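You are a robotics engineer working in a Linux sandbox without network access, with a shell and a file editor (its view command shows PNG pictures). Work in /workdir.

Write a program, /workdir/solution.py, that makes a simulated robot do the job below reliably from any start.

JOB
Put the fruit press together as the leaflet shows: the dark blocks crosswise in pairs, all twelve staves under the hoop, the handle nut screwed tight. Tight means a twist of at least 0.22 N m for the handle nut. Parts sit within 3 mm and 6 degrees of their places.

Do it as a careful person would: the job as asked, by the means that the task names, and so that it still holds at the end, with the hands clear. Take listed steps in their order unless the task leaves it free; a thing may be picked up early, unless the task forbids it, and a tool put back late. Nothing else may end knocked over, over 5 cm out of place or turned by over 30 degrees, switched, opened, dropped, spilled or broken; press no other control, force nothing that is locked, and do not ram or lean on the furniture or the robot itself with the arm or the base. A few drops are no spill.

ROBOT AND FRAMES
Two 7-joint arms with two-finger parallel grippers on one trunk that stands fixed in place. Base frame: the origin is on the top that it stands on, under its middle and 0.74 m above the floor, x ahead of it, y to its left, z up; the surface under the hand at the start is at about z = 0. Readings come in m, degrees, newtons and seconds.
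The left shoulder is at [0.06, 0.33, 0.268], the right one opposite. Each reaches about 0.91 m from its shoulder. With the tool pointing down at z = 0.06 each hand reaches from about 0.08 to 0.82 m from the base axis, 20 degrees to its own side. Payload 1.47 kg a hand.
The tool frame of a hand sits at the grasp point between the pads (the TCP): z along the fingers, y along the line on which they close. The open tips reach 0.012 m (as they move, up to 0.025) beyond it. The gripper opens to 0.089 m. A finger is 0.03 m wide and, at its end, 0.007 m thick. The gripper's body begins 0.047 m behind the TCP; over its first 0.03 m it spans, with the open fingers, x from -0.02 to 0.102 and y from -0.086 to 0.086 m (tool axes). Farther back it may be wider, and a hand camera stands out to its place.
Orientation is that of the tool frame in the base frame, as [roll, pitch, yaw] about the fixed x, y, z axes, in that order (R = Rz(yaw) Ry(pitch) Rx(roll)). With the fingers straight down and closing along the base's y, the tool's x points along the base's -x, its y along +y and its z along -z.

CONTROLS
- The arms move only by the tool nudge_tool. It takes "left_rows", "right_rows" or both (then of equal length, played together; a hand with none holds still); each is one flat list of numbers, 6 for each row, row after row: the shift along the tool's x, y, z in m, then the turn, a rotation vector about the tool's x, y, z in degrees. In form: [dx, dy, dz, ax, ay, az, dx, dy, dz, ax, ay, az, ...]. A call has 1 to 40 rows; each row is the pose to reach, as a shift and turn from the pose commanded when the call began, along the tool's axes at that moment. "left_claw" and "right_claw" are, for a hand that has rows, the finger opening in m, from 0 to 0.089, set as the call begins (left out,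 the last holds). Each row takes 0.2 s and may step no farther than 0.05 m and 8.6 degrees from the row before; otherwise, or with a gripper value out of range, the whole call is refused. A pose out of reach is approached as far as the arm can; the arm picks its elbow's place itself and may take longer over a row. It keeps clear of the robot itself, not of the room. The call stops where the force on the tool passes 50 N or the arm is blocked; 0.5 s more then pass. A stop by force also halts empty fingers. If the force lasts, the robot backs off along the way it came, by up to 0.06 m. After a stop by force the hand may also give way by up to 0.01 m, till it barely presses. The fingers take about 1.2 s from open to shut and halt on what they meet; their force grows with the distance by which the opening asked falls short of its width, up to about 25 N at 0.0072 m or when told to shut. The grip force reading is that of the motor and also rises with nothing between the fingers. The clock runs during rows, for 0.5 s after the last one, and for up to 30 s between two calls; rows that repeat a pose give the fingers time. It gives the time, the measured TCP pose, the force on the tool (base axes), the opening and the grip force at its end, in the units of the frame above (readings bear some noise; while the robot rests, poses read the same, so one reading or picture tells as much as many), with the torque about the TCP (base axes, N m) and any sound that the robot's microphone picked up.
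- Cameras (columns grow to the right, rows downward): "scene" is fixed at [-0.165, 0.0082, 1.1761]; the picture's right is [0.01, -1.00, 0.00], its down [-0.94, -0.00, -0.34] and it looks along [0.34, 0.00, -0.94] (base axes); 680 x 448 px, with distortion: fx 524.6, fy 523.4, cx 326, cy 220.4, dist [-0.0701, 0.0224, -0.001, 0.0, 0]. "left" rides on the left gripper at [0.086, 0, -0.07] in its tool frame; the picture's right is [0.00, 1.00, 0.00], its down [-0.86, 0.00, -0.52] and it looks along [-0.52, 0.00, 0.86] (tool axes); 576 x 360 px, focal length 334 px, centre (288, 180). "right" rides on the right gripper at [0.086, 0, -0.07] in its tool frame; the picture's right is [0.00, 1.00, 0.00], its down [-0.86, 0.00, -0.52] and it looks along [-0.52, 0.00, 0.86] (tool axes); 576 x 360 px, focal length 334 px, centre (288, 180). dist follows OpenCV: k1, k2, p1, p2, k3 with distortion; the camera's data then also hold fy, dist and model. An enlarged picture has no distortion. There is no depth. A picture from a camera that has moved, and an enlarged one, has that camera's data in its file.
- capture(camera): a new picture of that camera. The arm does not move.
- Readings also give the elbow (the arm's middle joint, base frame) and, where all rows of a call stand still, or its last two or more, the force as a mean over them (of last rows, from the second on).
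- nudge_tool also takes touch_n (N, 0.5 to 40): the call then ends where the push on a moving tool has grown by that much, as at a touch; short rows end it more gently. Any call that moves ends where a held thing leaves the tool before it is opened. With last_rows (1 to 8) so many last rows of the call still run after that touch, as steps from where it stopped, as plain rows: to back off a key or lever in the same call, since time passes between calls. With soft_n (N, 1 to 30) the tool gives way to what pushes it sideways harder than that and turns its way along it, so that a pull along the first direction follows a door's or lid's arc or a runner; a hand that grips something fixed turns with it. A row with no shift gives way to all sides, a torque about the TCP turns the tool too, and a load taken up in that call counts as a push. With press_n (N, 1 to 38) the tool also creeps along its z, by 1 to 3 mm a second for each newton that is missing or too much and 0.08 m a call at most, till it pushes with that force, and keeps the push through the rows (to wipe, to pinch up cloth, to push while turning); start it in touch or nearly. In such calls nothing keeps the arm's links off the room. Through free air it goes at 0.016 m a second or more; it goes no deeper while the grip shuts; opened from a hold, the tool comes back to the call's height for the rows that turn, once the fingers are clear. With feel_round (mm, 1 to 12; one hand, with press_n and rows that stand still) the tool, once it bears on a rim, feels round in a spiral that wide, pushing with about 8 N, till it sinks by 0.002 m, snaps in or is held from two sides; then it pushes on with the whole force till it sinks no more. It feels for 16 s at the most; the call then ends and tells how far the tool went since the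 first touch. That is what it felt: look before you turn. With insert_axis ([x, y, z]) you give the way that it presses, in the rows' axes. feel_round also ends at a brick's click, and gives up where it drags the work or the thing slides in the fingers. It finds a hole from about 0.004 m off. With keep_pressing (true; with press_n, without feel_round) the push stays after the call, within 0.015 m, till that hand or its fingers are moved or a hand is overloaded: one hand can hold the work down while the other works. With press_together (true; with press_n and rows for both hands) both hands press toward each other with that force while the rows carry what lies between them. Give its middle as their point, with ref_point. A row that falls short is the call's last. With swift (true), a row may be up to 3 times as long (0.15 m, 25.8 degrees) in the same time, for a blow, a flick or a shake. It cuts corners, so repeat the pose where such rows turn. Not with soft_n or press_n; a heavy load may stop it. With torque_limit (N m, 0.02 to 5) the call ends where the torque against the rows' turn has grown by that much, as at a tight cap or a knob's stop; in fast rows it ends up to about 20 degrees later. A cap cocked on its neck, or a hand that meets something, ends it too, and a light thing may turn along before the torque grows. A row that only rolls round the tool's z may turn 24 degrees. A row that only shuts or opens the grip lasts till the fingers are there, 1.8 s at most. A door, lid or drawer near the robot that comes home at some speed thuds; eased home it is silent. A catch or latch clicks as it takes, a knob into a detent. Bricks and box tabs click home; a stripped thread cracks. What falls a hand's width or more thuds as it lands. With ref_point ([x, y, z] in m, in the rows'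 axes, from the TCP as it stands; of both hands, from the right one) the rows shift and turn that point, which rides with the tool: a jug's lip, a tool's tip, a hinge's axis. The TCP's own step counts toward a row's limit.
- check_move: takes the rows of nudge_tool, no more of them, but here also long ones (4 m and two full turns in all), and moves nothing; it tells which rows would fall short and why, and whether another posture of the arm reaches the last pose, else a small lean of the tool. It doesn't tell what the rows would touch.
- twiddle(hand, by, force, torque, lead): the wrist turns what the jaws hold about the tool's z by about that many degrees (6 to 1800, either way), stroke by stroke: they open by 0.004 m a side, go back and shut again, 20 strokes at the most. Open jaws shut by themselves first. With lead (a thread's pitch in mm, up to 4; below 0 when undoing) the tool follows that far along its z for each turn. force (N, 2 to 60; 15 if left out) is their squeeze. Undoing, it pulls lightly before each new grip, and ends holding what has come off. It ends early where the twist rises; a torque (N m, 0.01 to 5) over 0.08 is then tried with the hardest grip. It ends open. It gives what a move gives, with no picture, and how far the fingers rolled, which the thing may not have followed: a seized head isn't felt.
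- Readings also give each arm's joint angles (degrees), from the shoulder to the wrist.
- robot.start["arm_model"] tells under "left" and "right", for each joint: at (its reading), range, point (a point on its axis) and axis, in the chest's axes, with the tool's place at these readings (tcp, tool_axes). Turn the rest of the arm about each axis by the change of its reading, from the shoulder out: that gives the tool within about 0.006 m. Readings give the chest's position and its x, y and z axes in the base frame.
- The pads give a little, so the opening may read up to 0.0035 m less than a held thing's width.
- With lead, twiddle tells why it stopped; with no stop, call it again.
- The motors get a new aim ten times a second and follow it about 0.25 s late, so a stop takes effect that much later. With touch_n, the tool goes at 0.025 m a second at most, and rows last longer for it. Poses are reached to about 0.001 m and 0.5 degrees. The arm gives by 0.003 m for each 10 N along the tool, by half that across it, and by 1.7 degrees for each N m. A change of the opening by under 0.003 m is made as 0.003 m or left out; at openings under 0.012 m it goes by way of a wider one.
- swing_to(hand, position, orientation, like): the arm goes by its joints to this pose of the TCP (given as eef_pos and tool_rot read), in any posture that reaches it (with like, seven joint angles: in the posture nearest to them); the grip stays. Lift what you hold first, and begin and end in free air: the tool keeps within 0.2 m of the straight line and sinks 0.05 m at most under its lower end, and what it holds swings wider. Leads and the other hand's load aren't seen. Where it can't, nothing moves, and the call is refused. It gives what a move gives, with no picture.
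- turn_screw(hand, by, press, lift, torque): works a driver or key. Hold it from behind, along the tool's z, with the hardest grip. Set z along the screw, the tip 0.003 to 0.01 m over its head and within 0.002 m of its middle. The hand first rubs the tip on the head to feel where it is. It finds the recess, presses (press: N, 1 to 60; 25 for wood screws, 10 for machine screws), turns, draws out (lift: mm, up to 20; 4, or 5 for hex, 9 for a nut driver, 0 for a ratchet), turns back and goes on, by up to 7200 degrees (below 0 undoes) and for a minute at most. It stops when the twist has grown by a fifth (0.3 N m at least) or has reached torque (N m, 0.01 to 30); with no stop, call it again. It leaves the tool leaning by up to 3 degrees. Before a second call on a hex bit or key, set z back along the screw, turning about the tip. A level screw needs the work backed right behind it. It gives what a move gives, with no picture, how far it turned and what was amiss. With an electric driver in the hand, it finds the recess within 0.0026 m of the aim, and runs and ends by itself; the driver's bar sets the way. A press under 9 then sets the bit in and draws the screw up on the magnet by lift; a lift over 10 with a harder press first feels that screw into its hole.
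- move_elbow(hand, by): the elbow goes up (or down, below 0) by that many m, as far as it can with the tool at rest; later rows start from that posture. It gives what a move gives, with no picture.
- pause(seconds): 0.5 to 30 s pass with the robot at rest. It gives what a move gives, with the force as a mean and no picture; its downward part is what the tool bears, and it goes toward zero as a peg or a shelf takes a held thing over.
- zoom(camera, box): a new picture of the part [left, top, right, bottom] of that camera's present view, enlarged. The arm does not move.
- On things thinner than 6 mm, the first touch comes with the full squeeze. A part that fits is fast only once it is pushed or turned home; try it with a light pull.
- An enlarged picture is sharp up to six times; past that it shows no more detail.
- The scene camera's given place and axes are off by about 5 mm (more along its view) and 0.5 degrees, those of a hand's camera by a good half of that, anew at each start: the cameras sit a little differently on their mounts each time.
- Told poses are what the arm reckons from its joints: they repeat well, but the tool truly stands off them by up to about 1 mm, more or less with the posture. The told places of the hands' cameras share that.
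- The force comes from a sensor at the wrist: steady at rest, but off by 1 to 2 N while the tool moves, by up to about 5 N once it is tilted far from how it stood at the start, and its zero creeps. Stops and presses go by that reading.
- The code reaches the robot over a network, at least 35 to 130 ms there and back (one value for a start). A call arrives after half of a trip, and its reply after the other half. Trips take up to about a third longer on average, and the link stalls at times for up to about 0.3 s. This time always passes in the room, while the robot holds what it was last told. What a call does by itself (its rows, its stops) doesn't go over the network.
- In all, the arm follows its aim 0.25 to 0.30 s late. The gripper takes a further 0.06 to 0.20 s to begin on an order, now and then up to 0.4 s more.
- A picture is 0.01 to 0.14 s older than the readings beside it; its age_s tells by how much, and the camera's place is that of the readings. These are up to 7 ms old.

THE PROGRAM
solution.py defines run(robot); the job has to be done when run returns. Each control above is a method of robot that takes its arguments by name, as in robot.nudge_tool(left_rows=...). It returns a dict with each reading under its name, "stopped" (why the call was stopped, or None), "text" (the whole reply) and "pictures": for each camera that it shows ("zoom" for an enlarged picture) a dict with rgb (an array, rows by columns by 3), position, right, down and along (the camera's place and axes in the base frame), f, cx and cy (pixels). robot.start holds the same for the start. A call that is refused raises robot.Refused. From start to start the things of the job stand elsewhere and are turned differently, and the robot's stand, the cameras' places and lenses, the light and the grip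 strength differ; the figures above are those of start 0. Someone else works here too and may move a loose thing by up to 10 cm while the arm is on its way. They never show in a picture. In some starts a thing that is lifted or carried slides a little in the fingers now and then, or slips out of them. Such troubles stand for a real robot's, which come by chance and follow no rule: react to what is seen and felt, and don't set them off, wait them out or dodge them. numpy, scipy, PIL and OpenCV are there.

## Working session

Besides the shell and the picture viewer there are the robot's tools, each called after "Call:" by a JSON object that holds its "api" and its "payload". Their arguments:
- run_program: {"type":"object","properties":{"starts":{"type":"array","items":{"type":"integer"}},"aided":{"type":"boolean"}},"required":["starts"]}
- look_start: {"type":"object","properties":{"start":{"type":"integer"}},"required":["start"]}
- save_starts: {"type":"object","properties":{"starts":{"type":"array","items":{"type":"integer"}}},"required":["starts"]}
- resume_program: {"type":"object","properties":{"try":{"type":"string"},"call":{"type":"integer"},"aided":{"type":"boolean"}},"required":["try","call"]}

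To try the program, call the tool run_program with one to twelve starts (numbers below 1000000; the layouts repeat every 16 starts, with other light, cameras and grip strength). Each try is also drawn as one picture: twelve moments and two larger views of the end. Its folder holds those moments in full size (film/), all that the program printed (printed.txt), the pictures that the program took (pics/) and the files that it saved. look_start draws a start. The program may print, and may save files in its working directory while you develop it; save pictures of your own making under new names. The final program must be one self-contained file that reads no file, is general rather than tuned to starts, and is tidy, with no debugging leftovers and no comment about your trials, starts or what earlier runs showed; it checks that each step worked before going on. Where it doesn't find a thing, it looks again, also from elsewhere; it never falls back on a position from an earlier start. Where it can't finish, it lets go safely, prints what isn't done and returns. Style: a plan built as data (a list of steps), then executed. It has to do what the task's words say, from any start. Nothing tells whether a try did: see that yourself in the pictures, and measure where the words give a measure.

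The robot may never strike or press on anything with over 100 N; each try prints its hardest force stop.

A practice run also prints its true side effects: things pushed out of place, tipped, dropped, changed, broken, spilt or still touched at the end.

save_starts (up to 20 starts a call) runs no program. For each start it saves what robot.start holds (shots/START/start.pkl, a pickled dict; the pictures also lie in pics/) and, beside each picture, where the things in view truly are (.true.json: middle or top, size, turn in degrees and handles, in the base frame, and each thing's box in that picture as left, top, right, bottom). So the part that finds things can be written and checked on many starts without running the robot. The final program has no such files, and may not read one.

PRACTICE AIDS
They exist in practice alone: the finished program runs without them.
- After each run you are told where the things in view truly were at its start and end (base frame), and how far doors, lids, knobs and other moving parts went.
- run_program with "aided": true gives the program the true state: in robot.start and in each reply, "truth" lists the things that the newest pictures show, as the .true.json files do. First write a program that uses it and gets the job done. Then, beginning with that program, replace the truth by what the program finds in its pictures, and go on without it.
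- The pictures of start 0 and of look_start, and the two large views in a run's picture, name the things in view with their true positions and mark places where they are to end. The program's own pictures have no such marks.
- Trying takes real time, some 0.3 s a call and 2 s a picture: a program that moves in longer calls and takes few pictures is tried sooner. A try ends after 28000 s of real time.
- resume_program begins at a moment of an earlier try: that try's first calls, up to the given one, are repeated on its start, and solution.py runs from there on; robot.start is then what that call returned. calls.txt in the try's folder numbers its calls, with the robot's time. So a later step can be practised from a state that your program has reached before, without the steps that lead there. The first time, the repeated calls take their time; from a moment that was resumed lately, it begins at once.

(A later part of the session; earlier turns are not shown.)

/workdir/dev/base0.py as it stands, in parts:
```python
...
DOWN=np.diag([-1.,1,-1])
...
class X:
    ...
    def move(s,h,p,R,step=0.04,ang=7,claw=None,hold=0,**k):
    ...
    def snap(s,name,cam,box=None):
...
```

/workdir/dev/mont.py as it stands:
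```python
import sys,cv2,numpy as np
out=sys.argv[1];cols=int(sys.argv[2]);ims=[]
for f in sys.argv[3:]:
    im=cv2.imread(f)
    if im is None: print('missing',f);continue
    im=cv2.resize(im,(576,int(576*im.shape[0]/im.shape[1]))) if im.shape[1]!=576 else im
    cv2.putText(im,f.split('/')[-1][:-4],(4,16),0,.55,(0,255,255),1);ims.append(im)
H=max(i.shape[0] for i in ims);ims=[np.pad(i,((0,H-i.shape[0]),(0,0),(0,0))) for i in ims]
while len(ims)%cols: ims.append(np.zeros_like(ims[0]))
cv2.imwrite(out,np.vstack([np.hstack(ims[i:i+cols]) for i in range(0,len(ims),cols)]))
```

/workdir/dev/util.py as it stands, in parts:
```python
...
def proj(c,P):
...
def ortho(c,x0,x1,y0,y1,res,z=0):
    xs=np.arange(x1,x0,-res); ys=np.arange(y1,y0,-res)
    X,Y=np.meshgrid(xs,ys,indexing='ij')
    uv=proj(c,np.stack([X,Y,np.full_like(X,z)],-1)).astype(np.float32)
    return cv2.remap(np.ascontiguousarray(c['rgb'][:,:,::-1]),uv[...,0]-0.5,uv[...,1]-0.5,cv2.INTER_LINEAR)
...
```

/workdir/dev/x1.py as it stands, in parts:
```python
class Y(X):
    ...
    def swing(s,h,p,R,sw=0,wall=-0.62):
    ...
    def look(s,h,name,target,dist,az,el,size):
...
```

View /workdir/tmp/a.png

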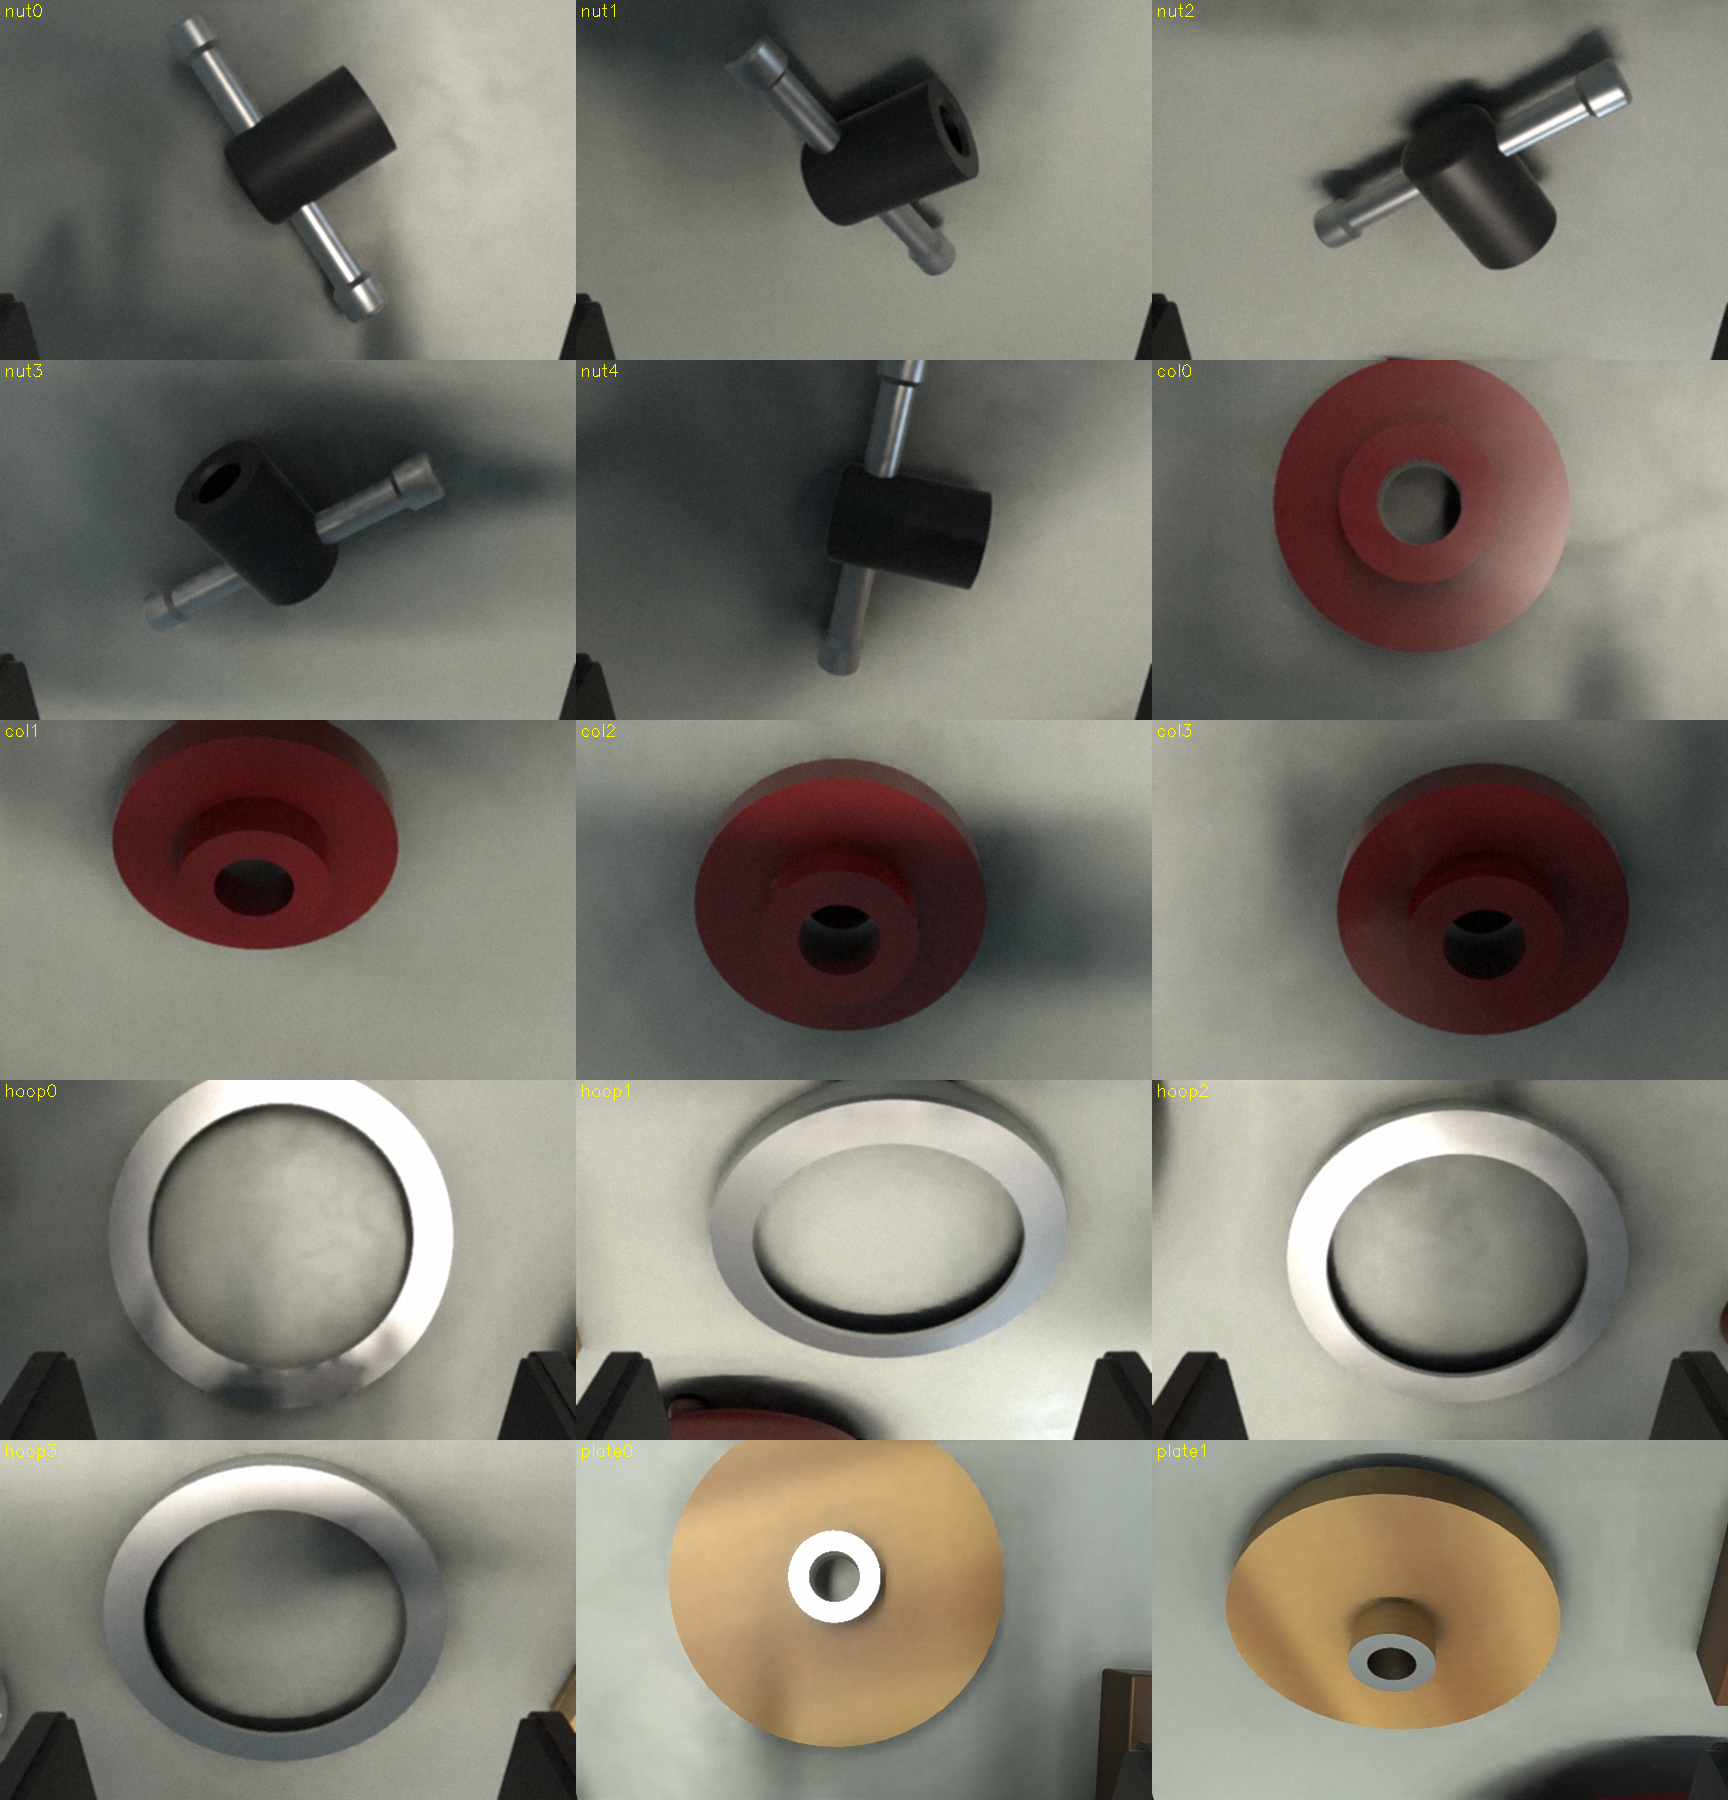

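View /workdir/tmp/b.png

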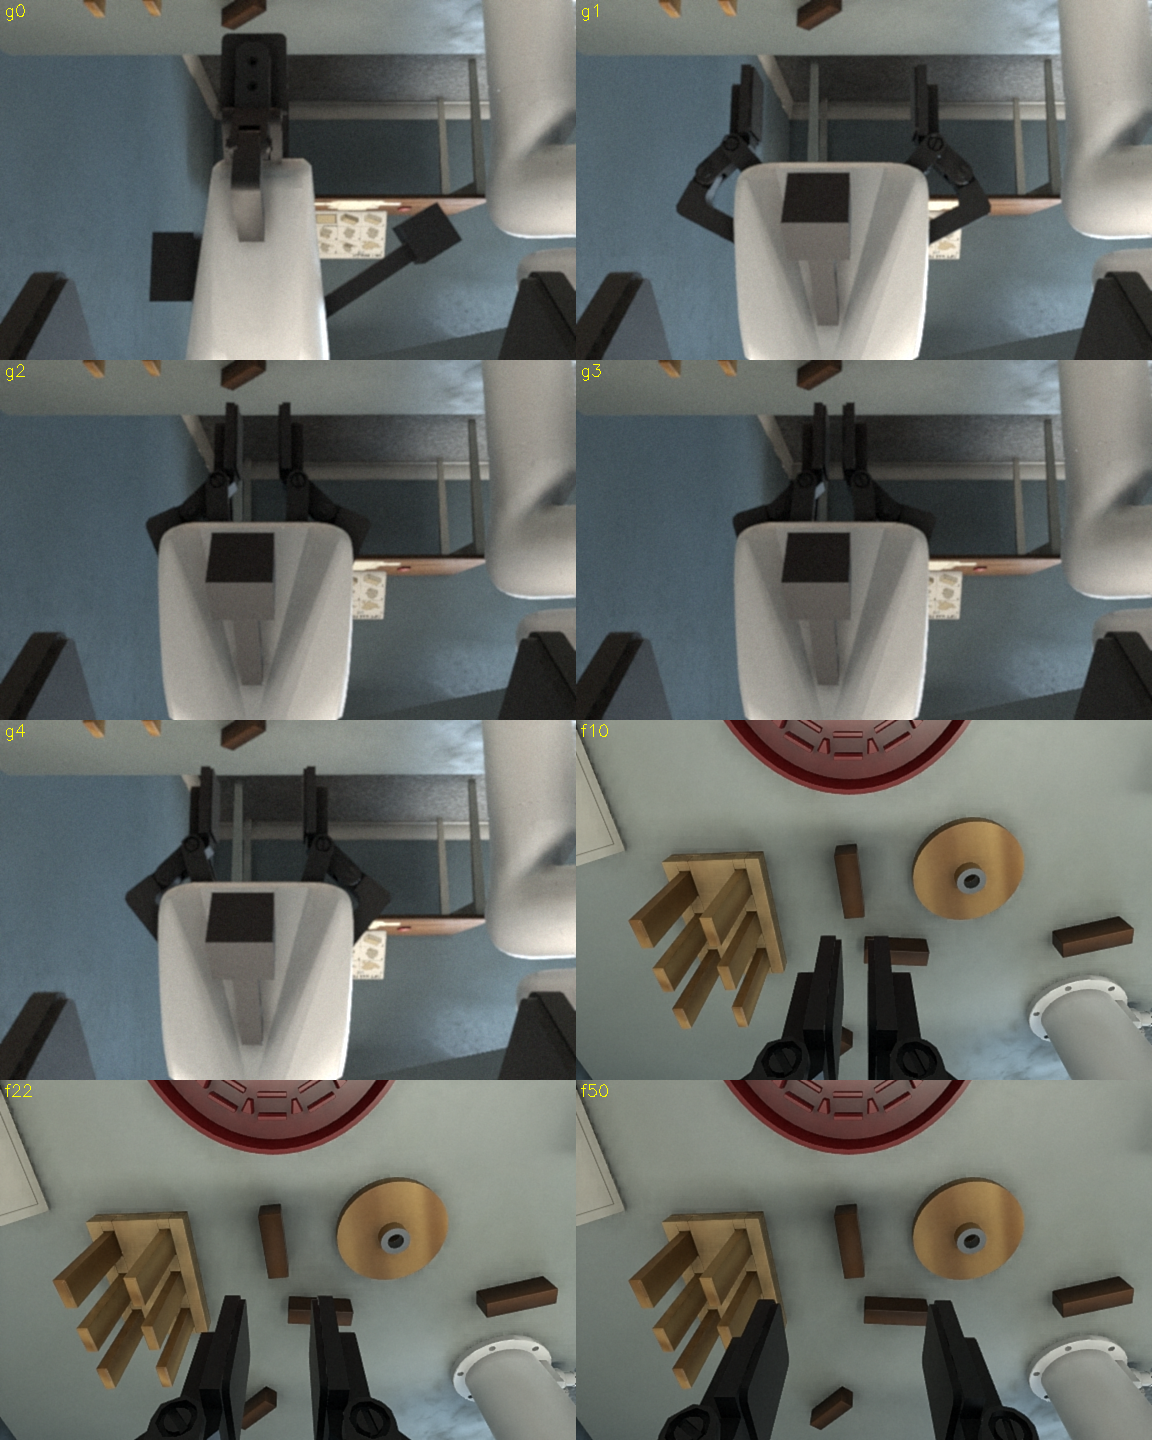

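```bash
cd /workdir; cat > dev/fit0.py <<'EOF'
import sys; sys.path.insert(0,'dev')
from util import *
from scipy.spatial.transform import Rotation as Rot
from scipy.optimize import least_squares
from scipy.ndimage import map_coordinates
np.set_printoptions(precision=4,suppress=True,linewidth=160)
def load(f): return pickle.load(open(f,'rb'))
def corr(c,k):
    A=np.array([c['right'],c['down'],c['along']]).T
    u,_,v=np.linalg.svd(A);A=u@v
    d=dict(c);d['position']=np.array(c['position'])+A@k[:3];A=A@Rot.from_rotvec(k[3:6]).as_matrix()
    d['right'],d['down'],d['along']=A.T
    return d
def circ(cx,cy,r,z,n=60):
    a=np.linspace(0,2*np.pi,n,endpoint=False)
    return np.stack([cx+r*np.cos(a),cy+r*np.sin(a),np.full(n,z)],1),np.stack([-np.sin(a),np.cos(a),0*a],1)
def search(c,P,T,rng):
    if 'f32' not in c: c['f32']=cv2.GaussianBlur(np.sqrt(c['rgb'].astype(np.float32)+10),(0,0),.8)
    uv=proj(c,P);t=proj(c,P+T*1e-4)-uv;t/=np.linalg.norm(t,axis=1)[:,None];n=t[:,::-1]*[1,-1]
    s=np.arange(-rng,rng+.01,.5)
    g=uv[:,None,None]+n[:,None,None]*s[None,:,None,None]+t[:,None,None]*np.array([-2,-1,0,1,2])[None,None,:,None]-.5
    v=np.stack([map_coordinates(c['f32'][...,k],[g[...,1],g[...,0]],order=1,mode='nearest') for k in range(3)],-1).mean(2)
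    d=np.linalg.norm(v[:,2:]-v[:,:-2],axis=2);s=s[1:-1]
    i=(d*np.exp(-(s/rng)**2*.7)).argmax(1);i=np.clip(i,1,len(s)-2);r=np.arange(len(P))
    a,b,e=d[r,i-1],d[r,i],d[r,i+1];off=s[i]+.5*np.clip(.5*(a-e)/np.minimum(a-2*b+e,-1e-6),-1,1)
    H,W=c['rgb'].shape[:2]
    ok=(b>.12)&(uv[:,0]>4)&(uv[:,0]<W-4)&(uv[:,1]>4)&(uv[:,1]<H-4)
    return uv+n*off[:,None],n,ok,b
def fit(views,model,x0,rngs,free=None,prior=None):
    x=np.array(x0,float)
    for rng in rngs:
        obs=[]
        for c in views:
            cc,P,T,vis=model(x,c); 
            q,n,ok,b=search(cc,P,T,rng); c['f32']=cc['f32']; obs.append((q,n,ok&vis))
        def res(x):
            out=[]
            for c,(q,n,ok) in zip(views,obs):
                cc,P,T,_=model(x,c);out.append((((proj(cc,P)-q)*n).sum(1))[ok])
            if prior is not None: out.append(prior(x))
            return np.concatenate(out)
        r=least_squares(res,x,loss='cauchy',f_scale=max(.4,rng/5),x_scale=1e-3);x=r.x
        print(rng,np.median(np.abs(r.fun)),len(r.fun))
    return x
def overlay(views,model,x,out,cols=3,sc=1):
    ims=[]
    for c in views:
        cc,P,T,vis=model(x,c);im=cv2.resize(c['rgb'][:,:,::-1],None,fx=sc,fy=sc,interpolation=cv2.INTER_CUBIC)
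        for u in proj(cc,P)[vis]*sc:
            if 0<=u[0]<im.shape[1] and 0<=u[1]<im.shape[0]: im[int(u[1]),int(u[0])]=(0,255,0)
        ims.append(im)
    while len(ims)%cols: ims.append(ims[0]*0)
    cv2.imwrite(out,np.vstack([np.hstack(ims[i:i+cols]) for i in range(0,len(ims),cols)]))
EOF
cat > dev/fit1.py <<'EOF'
from fit0 import *
D='runs/005_start1/'
V={}
for n,k in(('col',4),('hoop',4),('panR',5),('plate',4),('panL',6)):
    for i in range(k):
        c=load(D+f'{n}{i}.pkl');c['part']=n[:3];V[f'{n}{i}']=c
names=['kR']*6+['kL']*6
x0=[0]*12+[.235,-.461,.027,.010,.014,.020,.0072]+[.267,-.293,.078,.018,.060]+[.243,.118,.051,.014,.013,.030,.0072]+[.368,-.07,.103,.048,.099,.0055,.135]
def model(x,c):
    cc=corr(c,x[:6] if c['cam']=='right' else x[6:12])
    if c['part']=='col': a=x[12:19];L=[(a[2],a[3]),(a[4],a[5]),(a[6],a[5])]
    if c['part']=='hoo': a=x[19:24];L=[(a[2],a[3]),(a[4],a[3])]
    if c['part']=='pla': a=x[24:31];L=[(a[2],a[3]),(a[4],a[5]),(a[6],a[5])]
    if c['part']=='pan': a=x[31:38];L=[(a[2],a[3]),(a[4],a[3]),(a[5],a[6])]
    Z=[circ(a[0],a[1],r,z,120 if r>.02 else 40) for r,z in L]
    P=np.vstack([z[0] for z in Z]);T=np.vstack([z[1] for z in Z])
    return cc,P,T,np.ones(len(P),bool)
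views=list(V.values())
x=fit(views,model,x0,[16,12,8,5,3,2],prior=lambda x:np.r_[x[0:3]/.003,x[3:6]/.005,x[6:9]/.003,x[9:12]/.005]*.5)
print(x[:6]*1000,x[6:12]*1000);print('col',x[12:19]*1000,'\nhoop',x[19:24]*1000,'\nplate',x[24:31]*1000,'\npan',x[31:]*1000)
np.save('tmp/x1.npy',x)
overlay(views[:12],model,x,'tmp/a.png');overlay(views[12:],model,x,'tmp/b.png')
EOF
python3 dev/fit1.py
```

```text
Traceback (most recent call last):
  File "/workdir/dev/fit1.py", line 19, in <module>
    x=fit(views,model,x0,[16,12,8,5,3,2],prior=lambda x:np.r_[x[0:3]/.003,x[3:6]/.005,x[6:9]/.003,x[9:12]/.005]*.5)
  File "/workdir/dev/fit0.py", line 42, in fit
    r=least_squares(res,x,loss='cauchy',f_scale=max(.4,rng/5),x_scale=1e-3);x=r.x
  File "/workdir/dev/fit0.py", line 39, in res
    cc,P,T,_=model(x,c);out.append((((proj(cc,P)-q)*n).sum(1))[ok])
                                      ~~~~~~~~~~^~
ValueError: operands could not be broadcast together with shapes (120,2) (200,2) 
```

View /workdir/tmp/b.png

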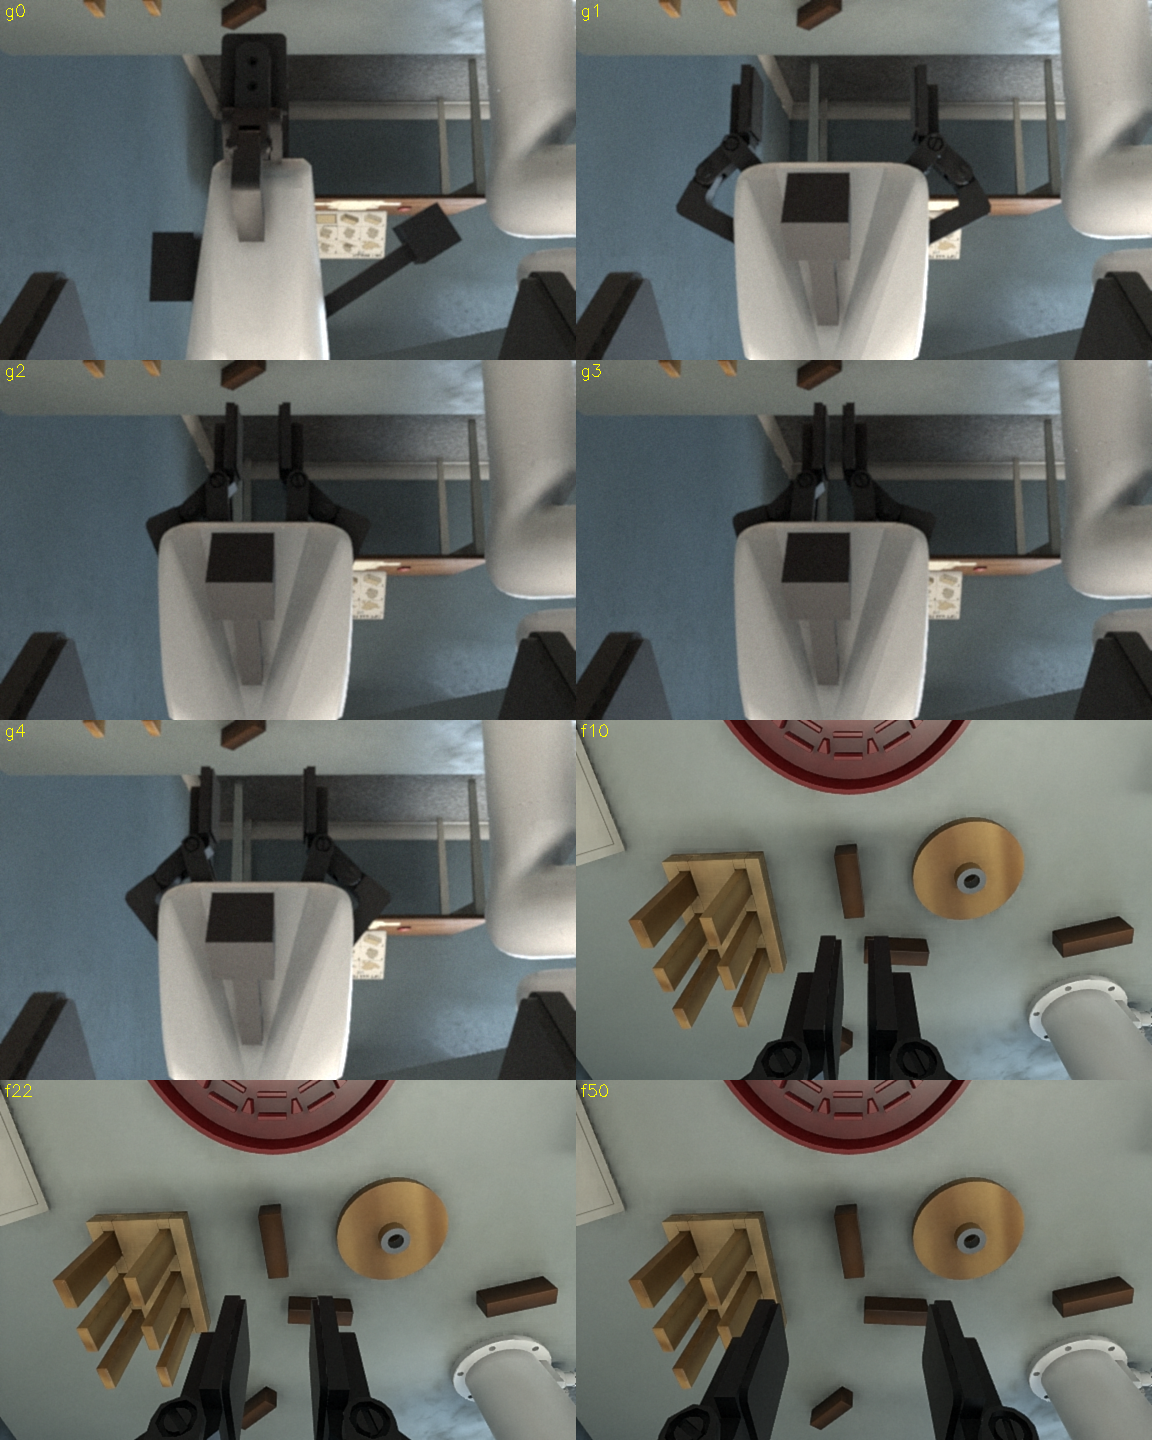

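```bash
cd /workdir; python3 - <<'EOF'
s=open('dev/fit1.py').read()
s=s.replace("120 if r>.02 else 40","80")
s=s.replace("x=fit(views,model,x0,[16,12,8,5,3,2],prior=lambda x:np.r_[x[0:3]/.003,x[3:6]/.005,x[6:9]/.003,x[9:12]/.005]*.5)",
"""x0=np.array(x0)
from scipy.optimize import minimize
x=fit(views,model,x0,[24,20,16,12],prior=lambda x:np.r_[x[0:3]/.003,x[3:6]/.005,x[6:9]/.003,x[9:12]/.005,(x[12:]-x0[12:])/.00002]*.5)
x=fit(views,model,x,[12,8,5,3,2],prior=lambda x:np.r_[x[0:3]/.003,x[3:6]/.005,x[6:9]/.003,x[9:12]/.005]*.5)""")
s=s.replace("overlay(views[:12],model,x,'tmp/a.png');overlay(views[12:],model,x,'tmp/b.png')","overlay([views[i] for i in (1,5,9,11,14,18)],model,x,'tmp/a.png',2)")
open('dev/fit1.py','w').write(s)
EOF
python3 dev/fit1.py
```

```text
24 1.5540829162605458 5147
20 0.9281773513775261 5147
16 0.8208513773580095 5136
12 0.5875780094690183 5117
12 0.44010022734002946 5079
8 0.3394304734546065 5069
5 0.27627394287680734 5043
3 0.2446404436979747 5026
2 0.23060598724211745 5003
[ -1.4374   1.147  -17.6927   1.3479  -5.1536  -0.3583] [  3.6377   0.2531 -16.1845  -1.2415  -2.6021  -3.6542]
col [ 234.542  -461.0102   31.7792    9.7198   16.5407   20.7659    8.6289] 
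hoop [ 266.3855 -293.3946   84.6559   17.7596   65.2675] 
plate [242.1239 117.3761  59.8225  15.8507   8.4523  31.2501   8.4523] 
pan [359.6836 -70.2602 108.8991  45.3437 108.8991   5.503  141.4074]
```

View /workdir/tmp/a.png

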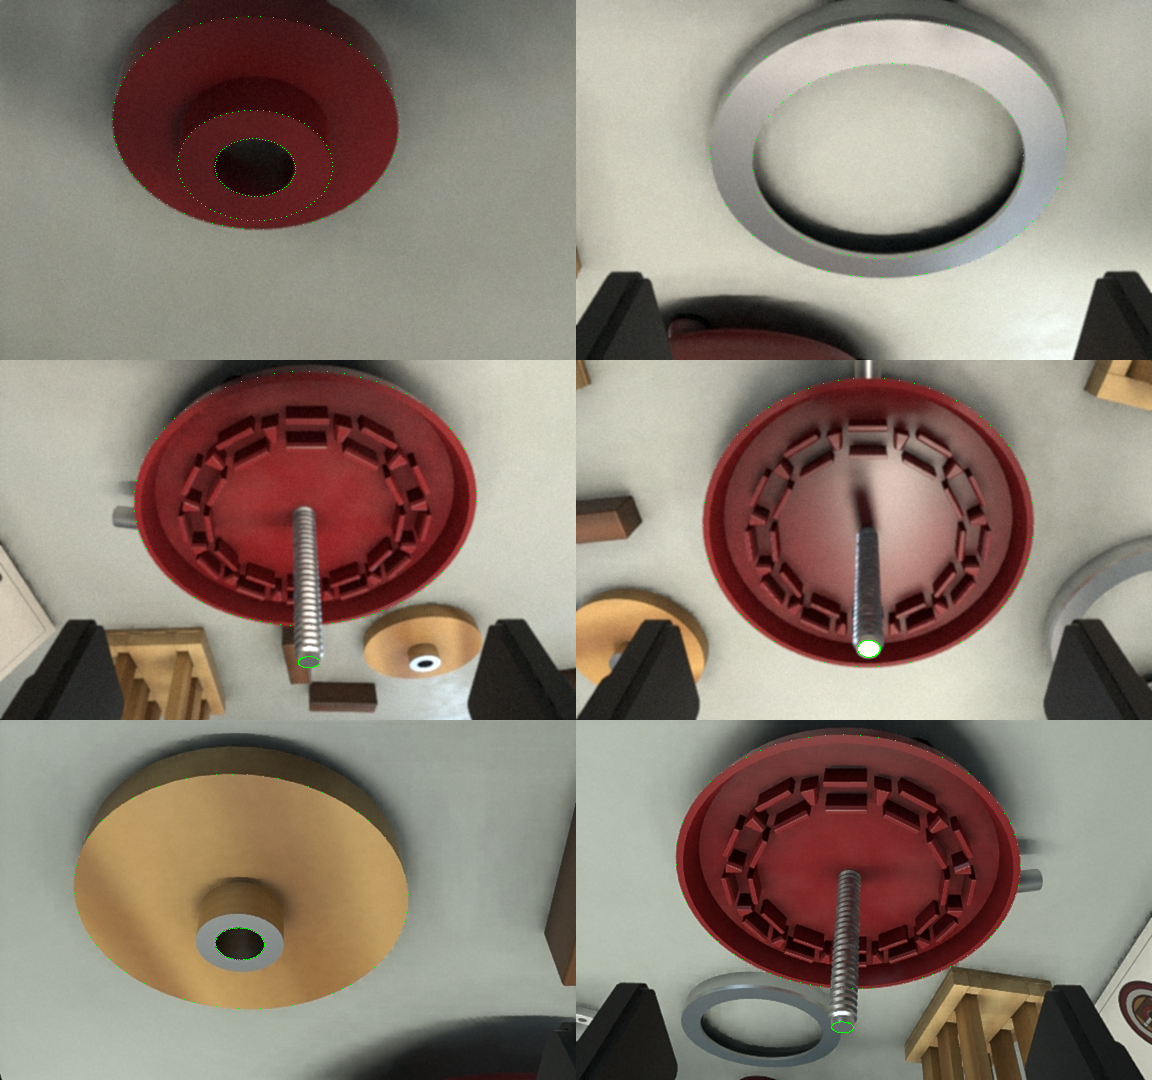

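```bash
cd /workdir; python3 - <<'EOF'
s=open('dev/fit1.py').read()
s=s.replace("[.235,-.461,.027,.010,.014,.020,.0072]+[.267,-.293,.078,.018,.060]+[.243,.118,.051,.014,.013,.030,.0072]+[.368,-.07,.103,.048,.099,.0055,.135]","[.235,-.461,.029,.010,.015,.020,.008]+[.267,-.293,.080,.018,.061]+[.243,.118,.055,.015,.014,.030,.008]+[.3595,-.07,.103,.045,.099,.005,.135]")
s=s.replace("x[9:12]/.005]*.5)\nprint","x[9:12]/.005,(x[33]-.103)/1e-7]*.5)\nprint").replace("[24,20,16,12]","[14,10,6,3]").replace("[12,8,5,3,2]","[3,2,2]")
s=s.replace("x[9:12]/.005,(x[12:]-x0[12:])/.00002]","x[9:12]/.005,(x[12:]-x0[12:])/.00002]")
s=s.replace("    Z=[circ","    Z=[circ").replace("a=x[31:38];L=[(a[2],a[3])","a=x[31:38];L=[(.103,a[3])")
open('dev/fit1.py','w').write(s)
EOF
python3 dev/fit1.py
cat > dev/fit2.py <<'EOF'
from fit0 import *
x=np.load('tmp/x1.npy');D='runs/005_start1/'
ims=[]
for n in('panL0','panR0'):
    c=load(D+n+'.pkl');c=corr(c,x[:6] if c['cam']=='right' else x[6:12])
    ims.append(ortho(c,x[31]-.11,x[31]+.11,x[32]-.11,x[32]+.11,.0004,0.036))
cv2.imwrite('tmp/a.png',np.hstack(ims))
EOF
python3 dev/fit2.py
```

```text
14 0.9835543303343472 5109
10 0.4851974161804381 5117
6 0.3271385931782576 5080
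3 0.26080722013813895 5051
3 0.26332501425196153 5024
2 0.24328060445470445 4998
2 0.2422906406486547 4996
[-1.1262  1.4676 -1.6656  2.5326 -6.0476  0.5192] [ 3.3018  0.303  -0.2103 -1.1422 -2.0905 -3.7552]
col [ 235.2109 -460.479    29.3717   10.4832   15.2793   20.7245    7.973 ] 
hoop [ 266.9754 -293.0156   79.5255   17.5464   61.3028] 
plate [243.1018 117.8387  55.7554  15.8651  14.2986  30.1621   7.88  ] 
pan [360.1885 -70.2254 103.      45.6766 103.0101   5.1888 136.6038]
```

View /workdir/tmp/a.png

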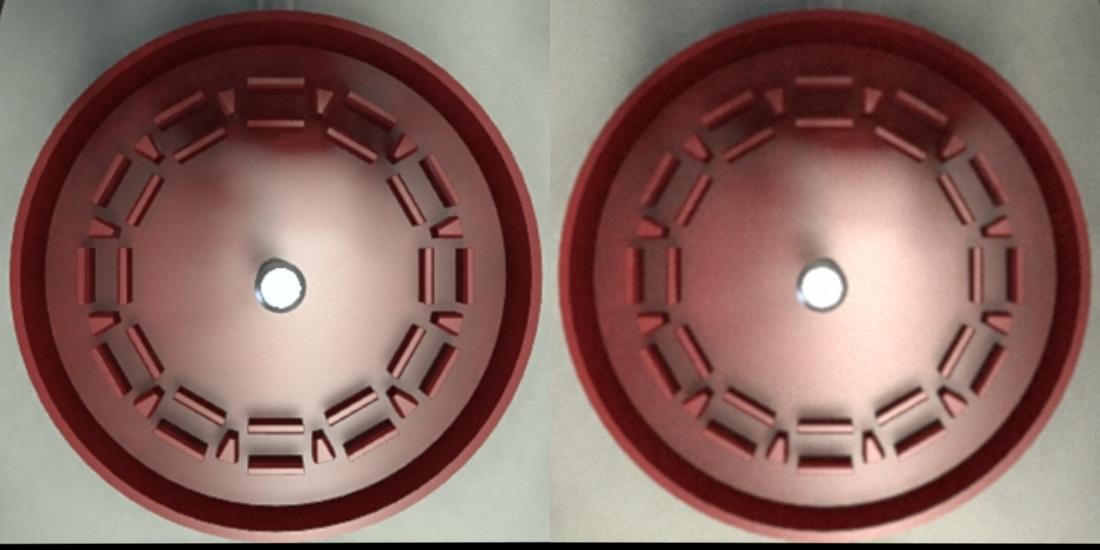

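```bash
cd /workdir; cat dev/base0.py dev/kin0.py dev/x1.py > solution.py; cat >> solution.py <<'EOF'
def run(robot):
    x=Y(robot)
    x.move('right',[0.45,-0.3,0.32],DOWN)
    sl=[0.3595,-0.07+0.068,0.03]
    for i,(az,el,d) in enumerate([(0,90,.22),(0,40,.2),(-90,45,.2),(180,60,.22),(90,70,.3)]):
        x.look('left',f'slot{i}',sl,d,az,el,0.05)
        x.snap(f'slotw{i}','left')
    x.look('left','rack0',[0.495,0.176,0.05],.3,0,90,.2)
    x.look('left','rack1',[0.495,0.176,0.05],.25,0,50,.16)
    x.look('left','rack2',[0.495,0.176,0.05],.25,-90,50,.16)
    x.look('left','leaf',[0.615,-0.15,0.05],.25,0,45,.12)
    x.look('left','leafw',[0.66,-0.05,0.14],.35,0,45,.5)
    x.snap('leaf3','left',[100,150,260,260])
    x.snap('leaf4','left',[180,150,340,260])
    x.swing('left',[0.35,0.35,0.3],DOWN,0)
EOF
cat > dev/fit2.py <<'EOF'
from fit0 import *
x=np.load('tmp/x1.npy');D='runs/005_start1/'
c=corr(load(D+'nut0.pkl'),x[:6])
im=ortho(c,.42,.54,-.545,-.425,.0002,0.015)
for i in range(0,600,50): im[i,::3]=255; im[::3,i]=255
cv2.imwrite('tmp/b.png',im)
EOF
python3 dev/fit2.py
```

```text
(no output)
```

Call:
{"api": "run_program", "payload": {"starts": [1], "aided": true}}

```text
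start 1: the program ran to its end; ended at 62 s after 46 calls; force stops 0; side effects: none; picture: runs/006_start1/film.png
truly, at the start (base frame, m): press pan middle [0.368, -0.07, 0.068], turned -90.0 degrees; oak stave middle [0.465, 0.225, 0.056], turned 2.0 degrees; oak stave middle [0.467, 0.175, 0.056], turned 2.0 degrees; oak stave middle [0.469, 0.125, 0.056], turned 2.0 degrees; oak stave middle [0.521, 0.227, 0.056], turned 2.0 degrees; oak stave middle [0.523, 0.177, 0.056], turned 2.0 degrees; oak stave middle [0.525, 0.127, 0.056], turned 2.0 degrees; oak stave middle [0.46, -0.231, 0.056], turned -13.0 degrees; oak stave middle [0.449, -0.28, 0.056], turned -13.0 degrees; oak stave middle [0.438, -0.329, 0.056], turned -13.0 degrees; oak stave middle [0.515, -0.243, 0.056], turned -13.0 degrees; oak stave middle [0.504, -0.292, 0.056], turned -13.0 degrees; oak stave middle [0.493, -0.341, 0.056], turned -13.0 degrees; dark press block middle [0.362, 0.129, 0.013], turned 96.0 degrees; dark press block middle [0.089, 0.198, 0.013], turned -163.0 degrees; dark press block middle [0.311, 0.22, 0.013], turned -3.0 degrees
truly, at the end (base frame, m): press pan middle [0.368, -0.07, 0.068], turned -90.0 degrees; oak stave middle [0.465, 0.225, 0.056], turned 2.0 degrees; oak stave middle [0.467, 0.175, 0.056], turned 2.0 degrees; oak stave middle [0.469, 0.125, 0.056], turned 2.0 degrees; oak stave middle [0.521, 0.227, 0.056], turned 2.0 degrees; oak stave middle [0.523, 0.177, 0.056], turned 2.0 degrees; oak stave middle [0.525, 0.127, 0.056], turned 2.0 degrees; oak stave middle [0.46, -0.231, 0.056], turned -13.0 degrees; oak stave middle [0.449, -0.28, 0.056], turned -13.0 degrees; oak stave middle [0.438, -0.329, 0.056], turned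 -13.0 degrees; oak stave middle [0.515, -0.243, 0.056], turned -13.0 degrees; oak stave middle [0.504, -0.292, 0.056], turned -13.0 degrees; oak stave middle [0.493, -0.341, 0.056], turned -13.0 degrees; dark press block middle [0.362, 0.129, 0.013], turned 96.0 degrees; dark press block middle [0.089, 0.198, 0.013], turned -163.0 degrees; dark press block middle [0.311, 0.22, 0.013], turned -3.0 degrees
0.0, -0.2] q [40.1, -1.2, 5.8, 119.7, -0.6, 60.7, 46.4] [] t 23.3
swing left [ 0.36  -0.034  0.227] err [-0.6  0.1 -0.5] want [ 48.  -5.   0. 125.   9.  52. -48.] got [42.4, -5.4, 5.0, 125.8, 10.3, 51.7, -48.4] sw -1 None 26.1
move left [ 0.3595 -0.0336  0.2267] err [0.7 0.3 0.3] stop None F [0.3, -0.2, 0.1] q [42.3, -5.1, 5.1, 125.1, 9.7, 52.4, -47.9] [] t 27.1
  sw -1
swing left [0.533 0.176 0.246] err [ 0.2  0.  -0.1] want [  14.   33.    0.   69.    8.  109. -165.] got [13.3, 32.6, 1.3, 68.7, 7.0, 108.6, -165.0] sw 1 None 30.5
move left [0.5326 0.176  0.2457] err [-0.1 -0.2  0. ] stop None F [-0.1, 0.1, 0.2] q [13.3, 32.6, 1.3, 68.8, 7.0, 108.6, -164.9] [] t 31.6
  sw 1
swing left [0.43  0.176 0.22 ] err [ 0.2 -0.2  0.3] want [  24.  -19.    0.  139.   -5.   51. -153.] got [24.5, -18.3, -0.1, 139.2, -4.7, 51.2, -152.8] sw 0 None 34.0
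move left [0.4301 0.176  0.1857] err [ 0.1 -0.1 -0.5] stop None F [0.4, 0.0, 0.1] q [24.4, -15.7, -0.3, 142.9, -5.2, 44.7, -152.8] [] t 35.0
  sw 0
move left [0.4302 0.1759 0.22  ] err [-0.3  0.5  0.3] stop None F [0.4, -0.1, 0.1] q [24.7, -18.6, -0.5, 139.5, -4.8, 51.0, -153.4] [] t 36.0
swing left [0.495 0.241 0.22 ] err [0.7 0.4 0.2] want [  8.  -5.   0. 125.  10.  60.  92.] got [5.5, -5.1, 1.9, 124.5, 10.4, 59.8, 92.2] sw 0 None 41.7
move left [0.495  0.2409 0.1857] err [-1.  -0.7 -0.7] stop None F [0.1, 0.2, -0.1] q [5.7, -3.0, 2.2, 128.3, 11.0, 54.0, 91.3] [] t 42.7
  sw 0
move left [0.494  0.2402 0.22  ] err [-0.3  0.2  0.8] stop None F [0.0, 0.2, -0.1] q [5.5, -5.5, 2.1, 124.9, 10.4, 59.7, 92.3] [] t 43.7
swing left [ 0.539 -0.15   0.22 ] err [-0.3 -0.5 -0.5] want [  48.   35.    0.   72.  -12.   64. -127.] got [47.7, 35.5, 0.9, 71.7, -12.2, 64.0, -127.1] sw 1 None 48.9
move left [ 0.5386 -0.15    0.1796] err [0.3 0.3 0.3] stop None F [0.0, 0.0, 0.1] q [47.3, 36.7, 1.1, 76.3, -12.9, 58.3, -125.8] [] t 50.1
  sw 1
move left [ 0.5389 -0.1497  0.22  ] err [-0.1  0.  -0.3] stop None F [0.2, 0.0, -0.2] q [47.1, 35.4, 1.7, 71.9, -12.6, 64.0, -126.9] [] t 51.3
swing left [ 0.513 -0.05   0.34 ] err [-0.6 -0.9  0. ] want [  44.   14.    0.   84.  -10.   72. -134.] got [41.6, 14.2, 2.5, 84.0, -10.8, 72.1, -133.6] sw 1 None 53.4
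move left [ 0.5129 -0.05    0.3403] err [0.7 1.2 0.2] stop None F [0.2, -0.2, 0.0] q [41.4, 14.0, 2.4, 84.2, -10.7, 72.0, -133.8] [] t 55.2
  sw 1
swing left [0.35 0.35 0.3 ] err [0.  0.  0.3] want [-18. -38.  10. 138.   6.  80. 169.] got [-17.8, -38.2, 10.3, 137.7, 6.3, 80.0, 169.1] sw -10 None 62.4
```

View /workdir/tmp/b.png

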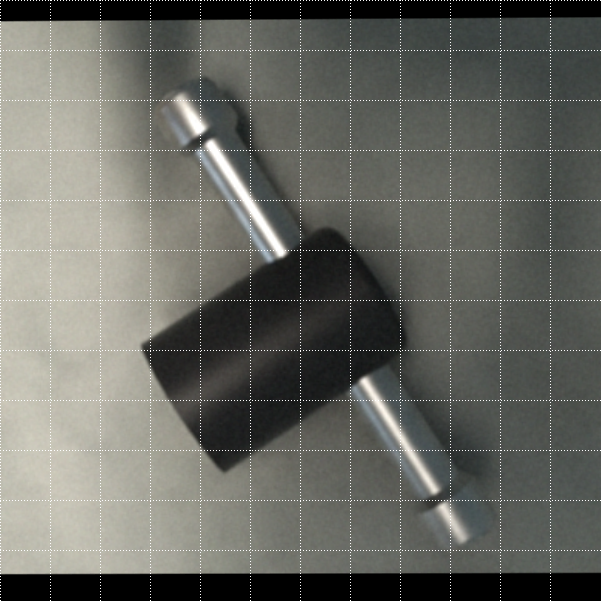

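```bash
cd /workdir/runs/006_start1; python3 /workdir/dev/mont.py /workdir/tmp/a.png 3 slot[0-4].png rack?.png leaf.png
```

```text
(no output)
```

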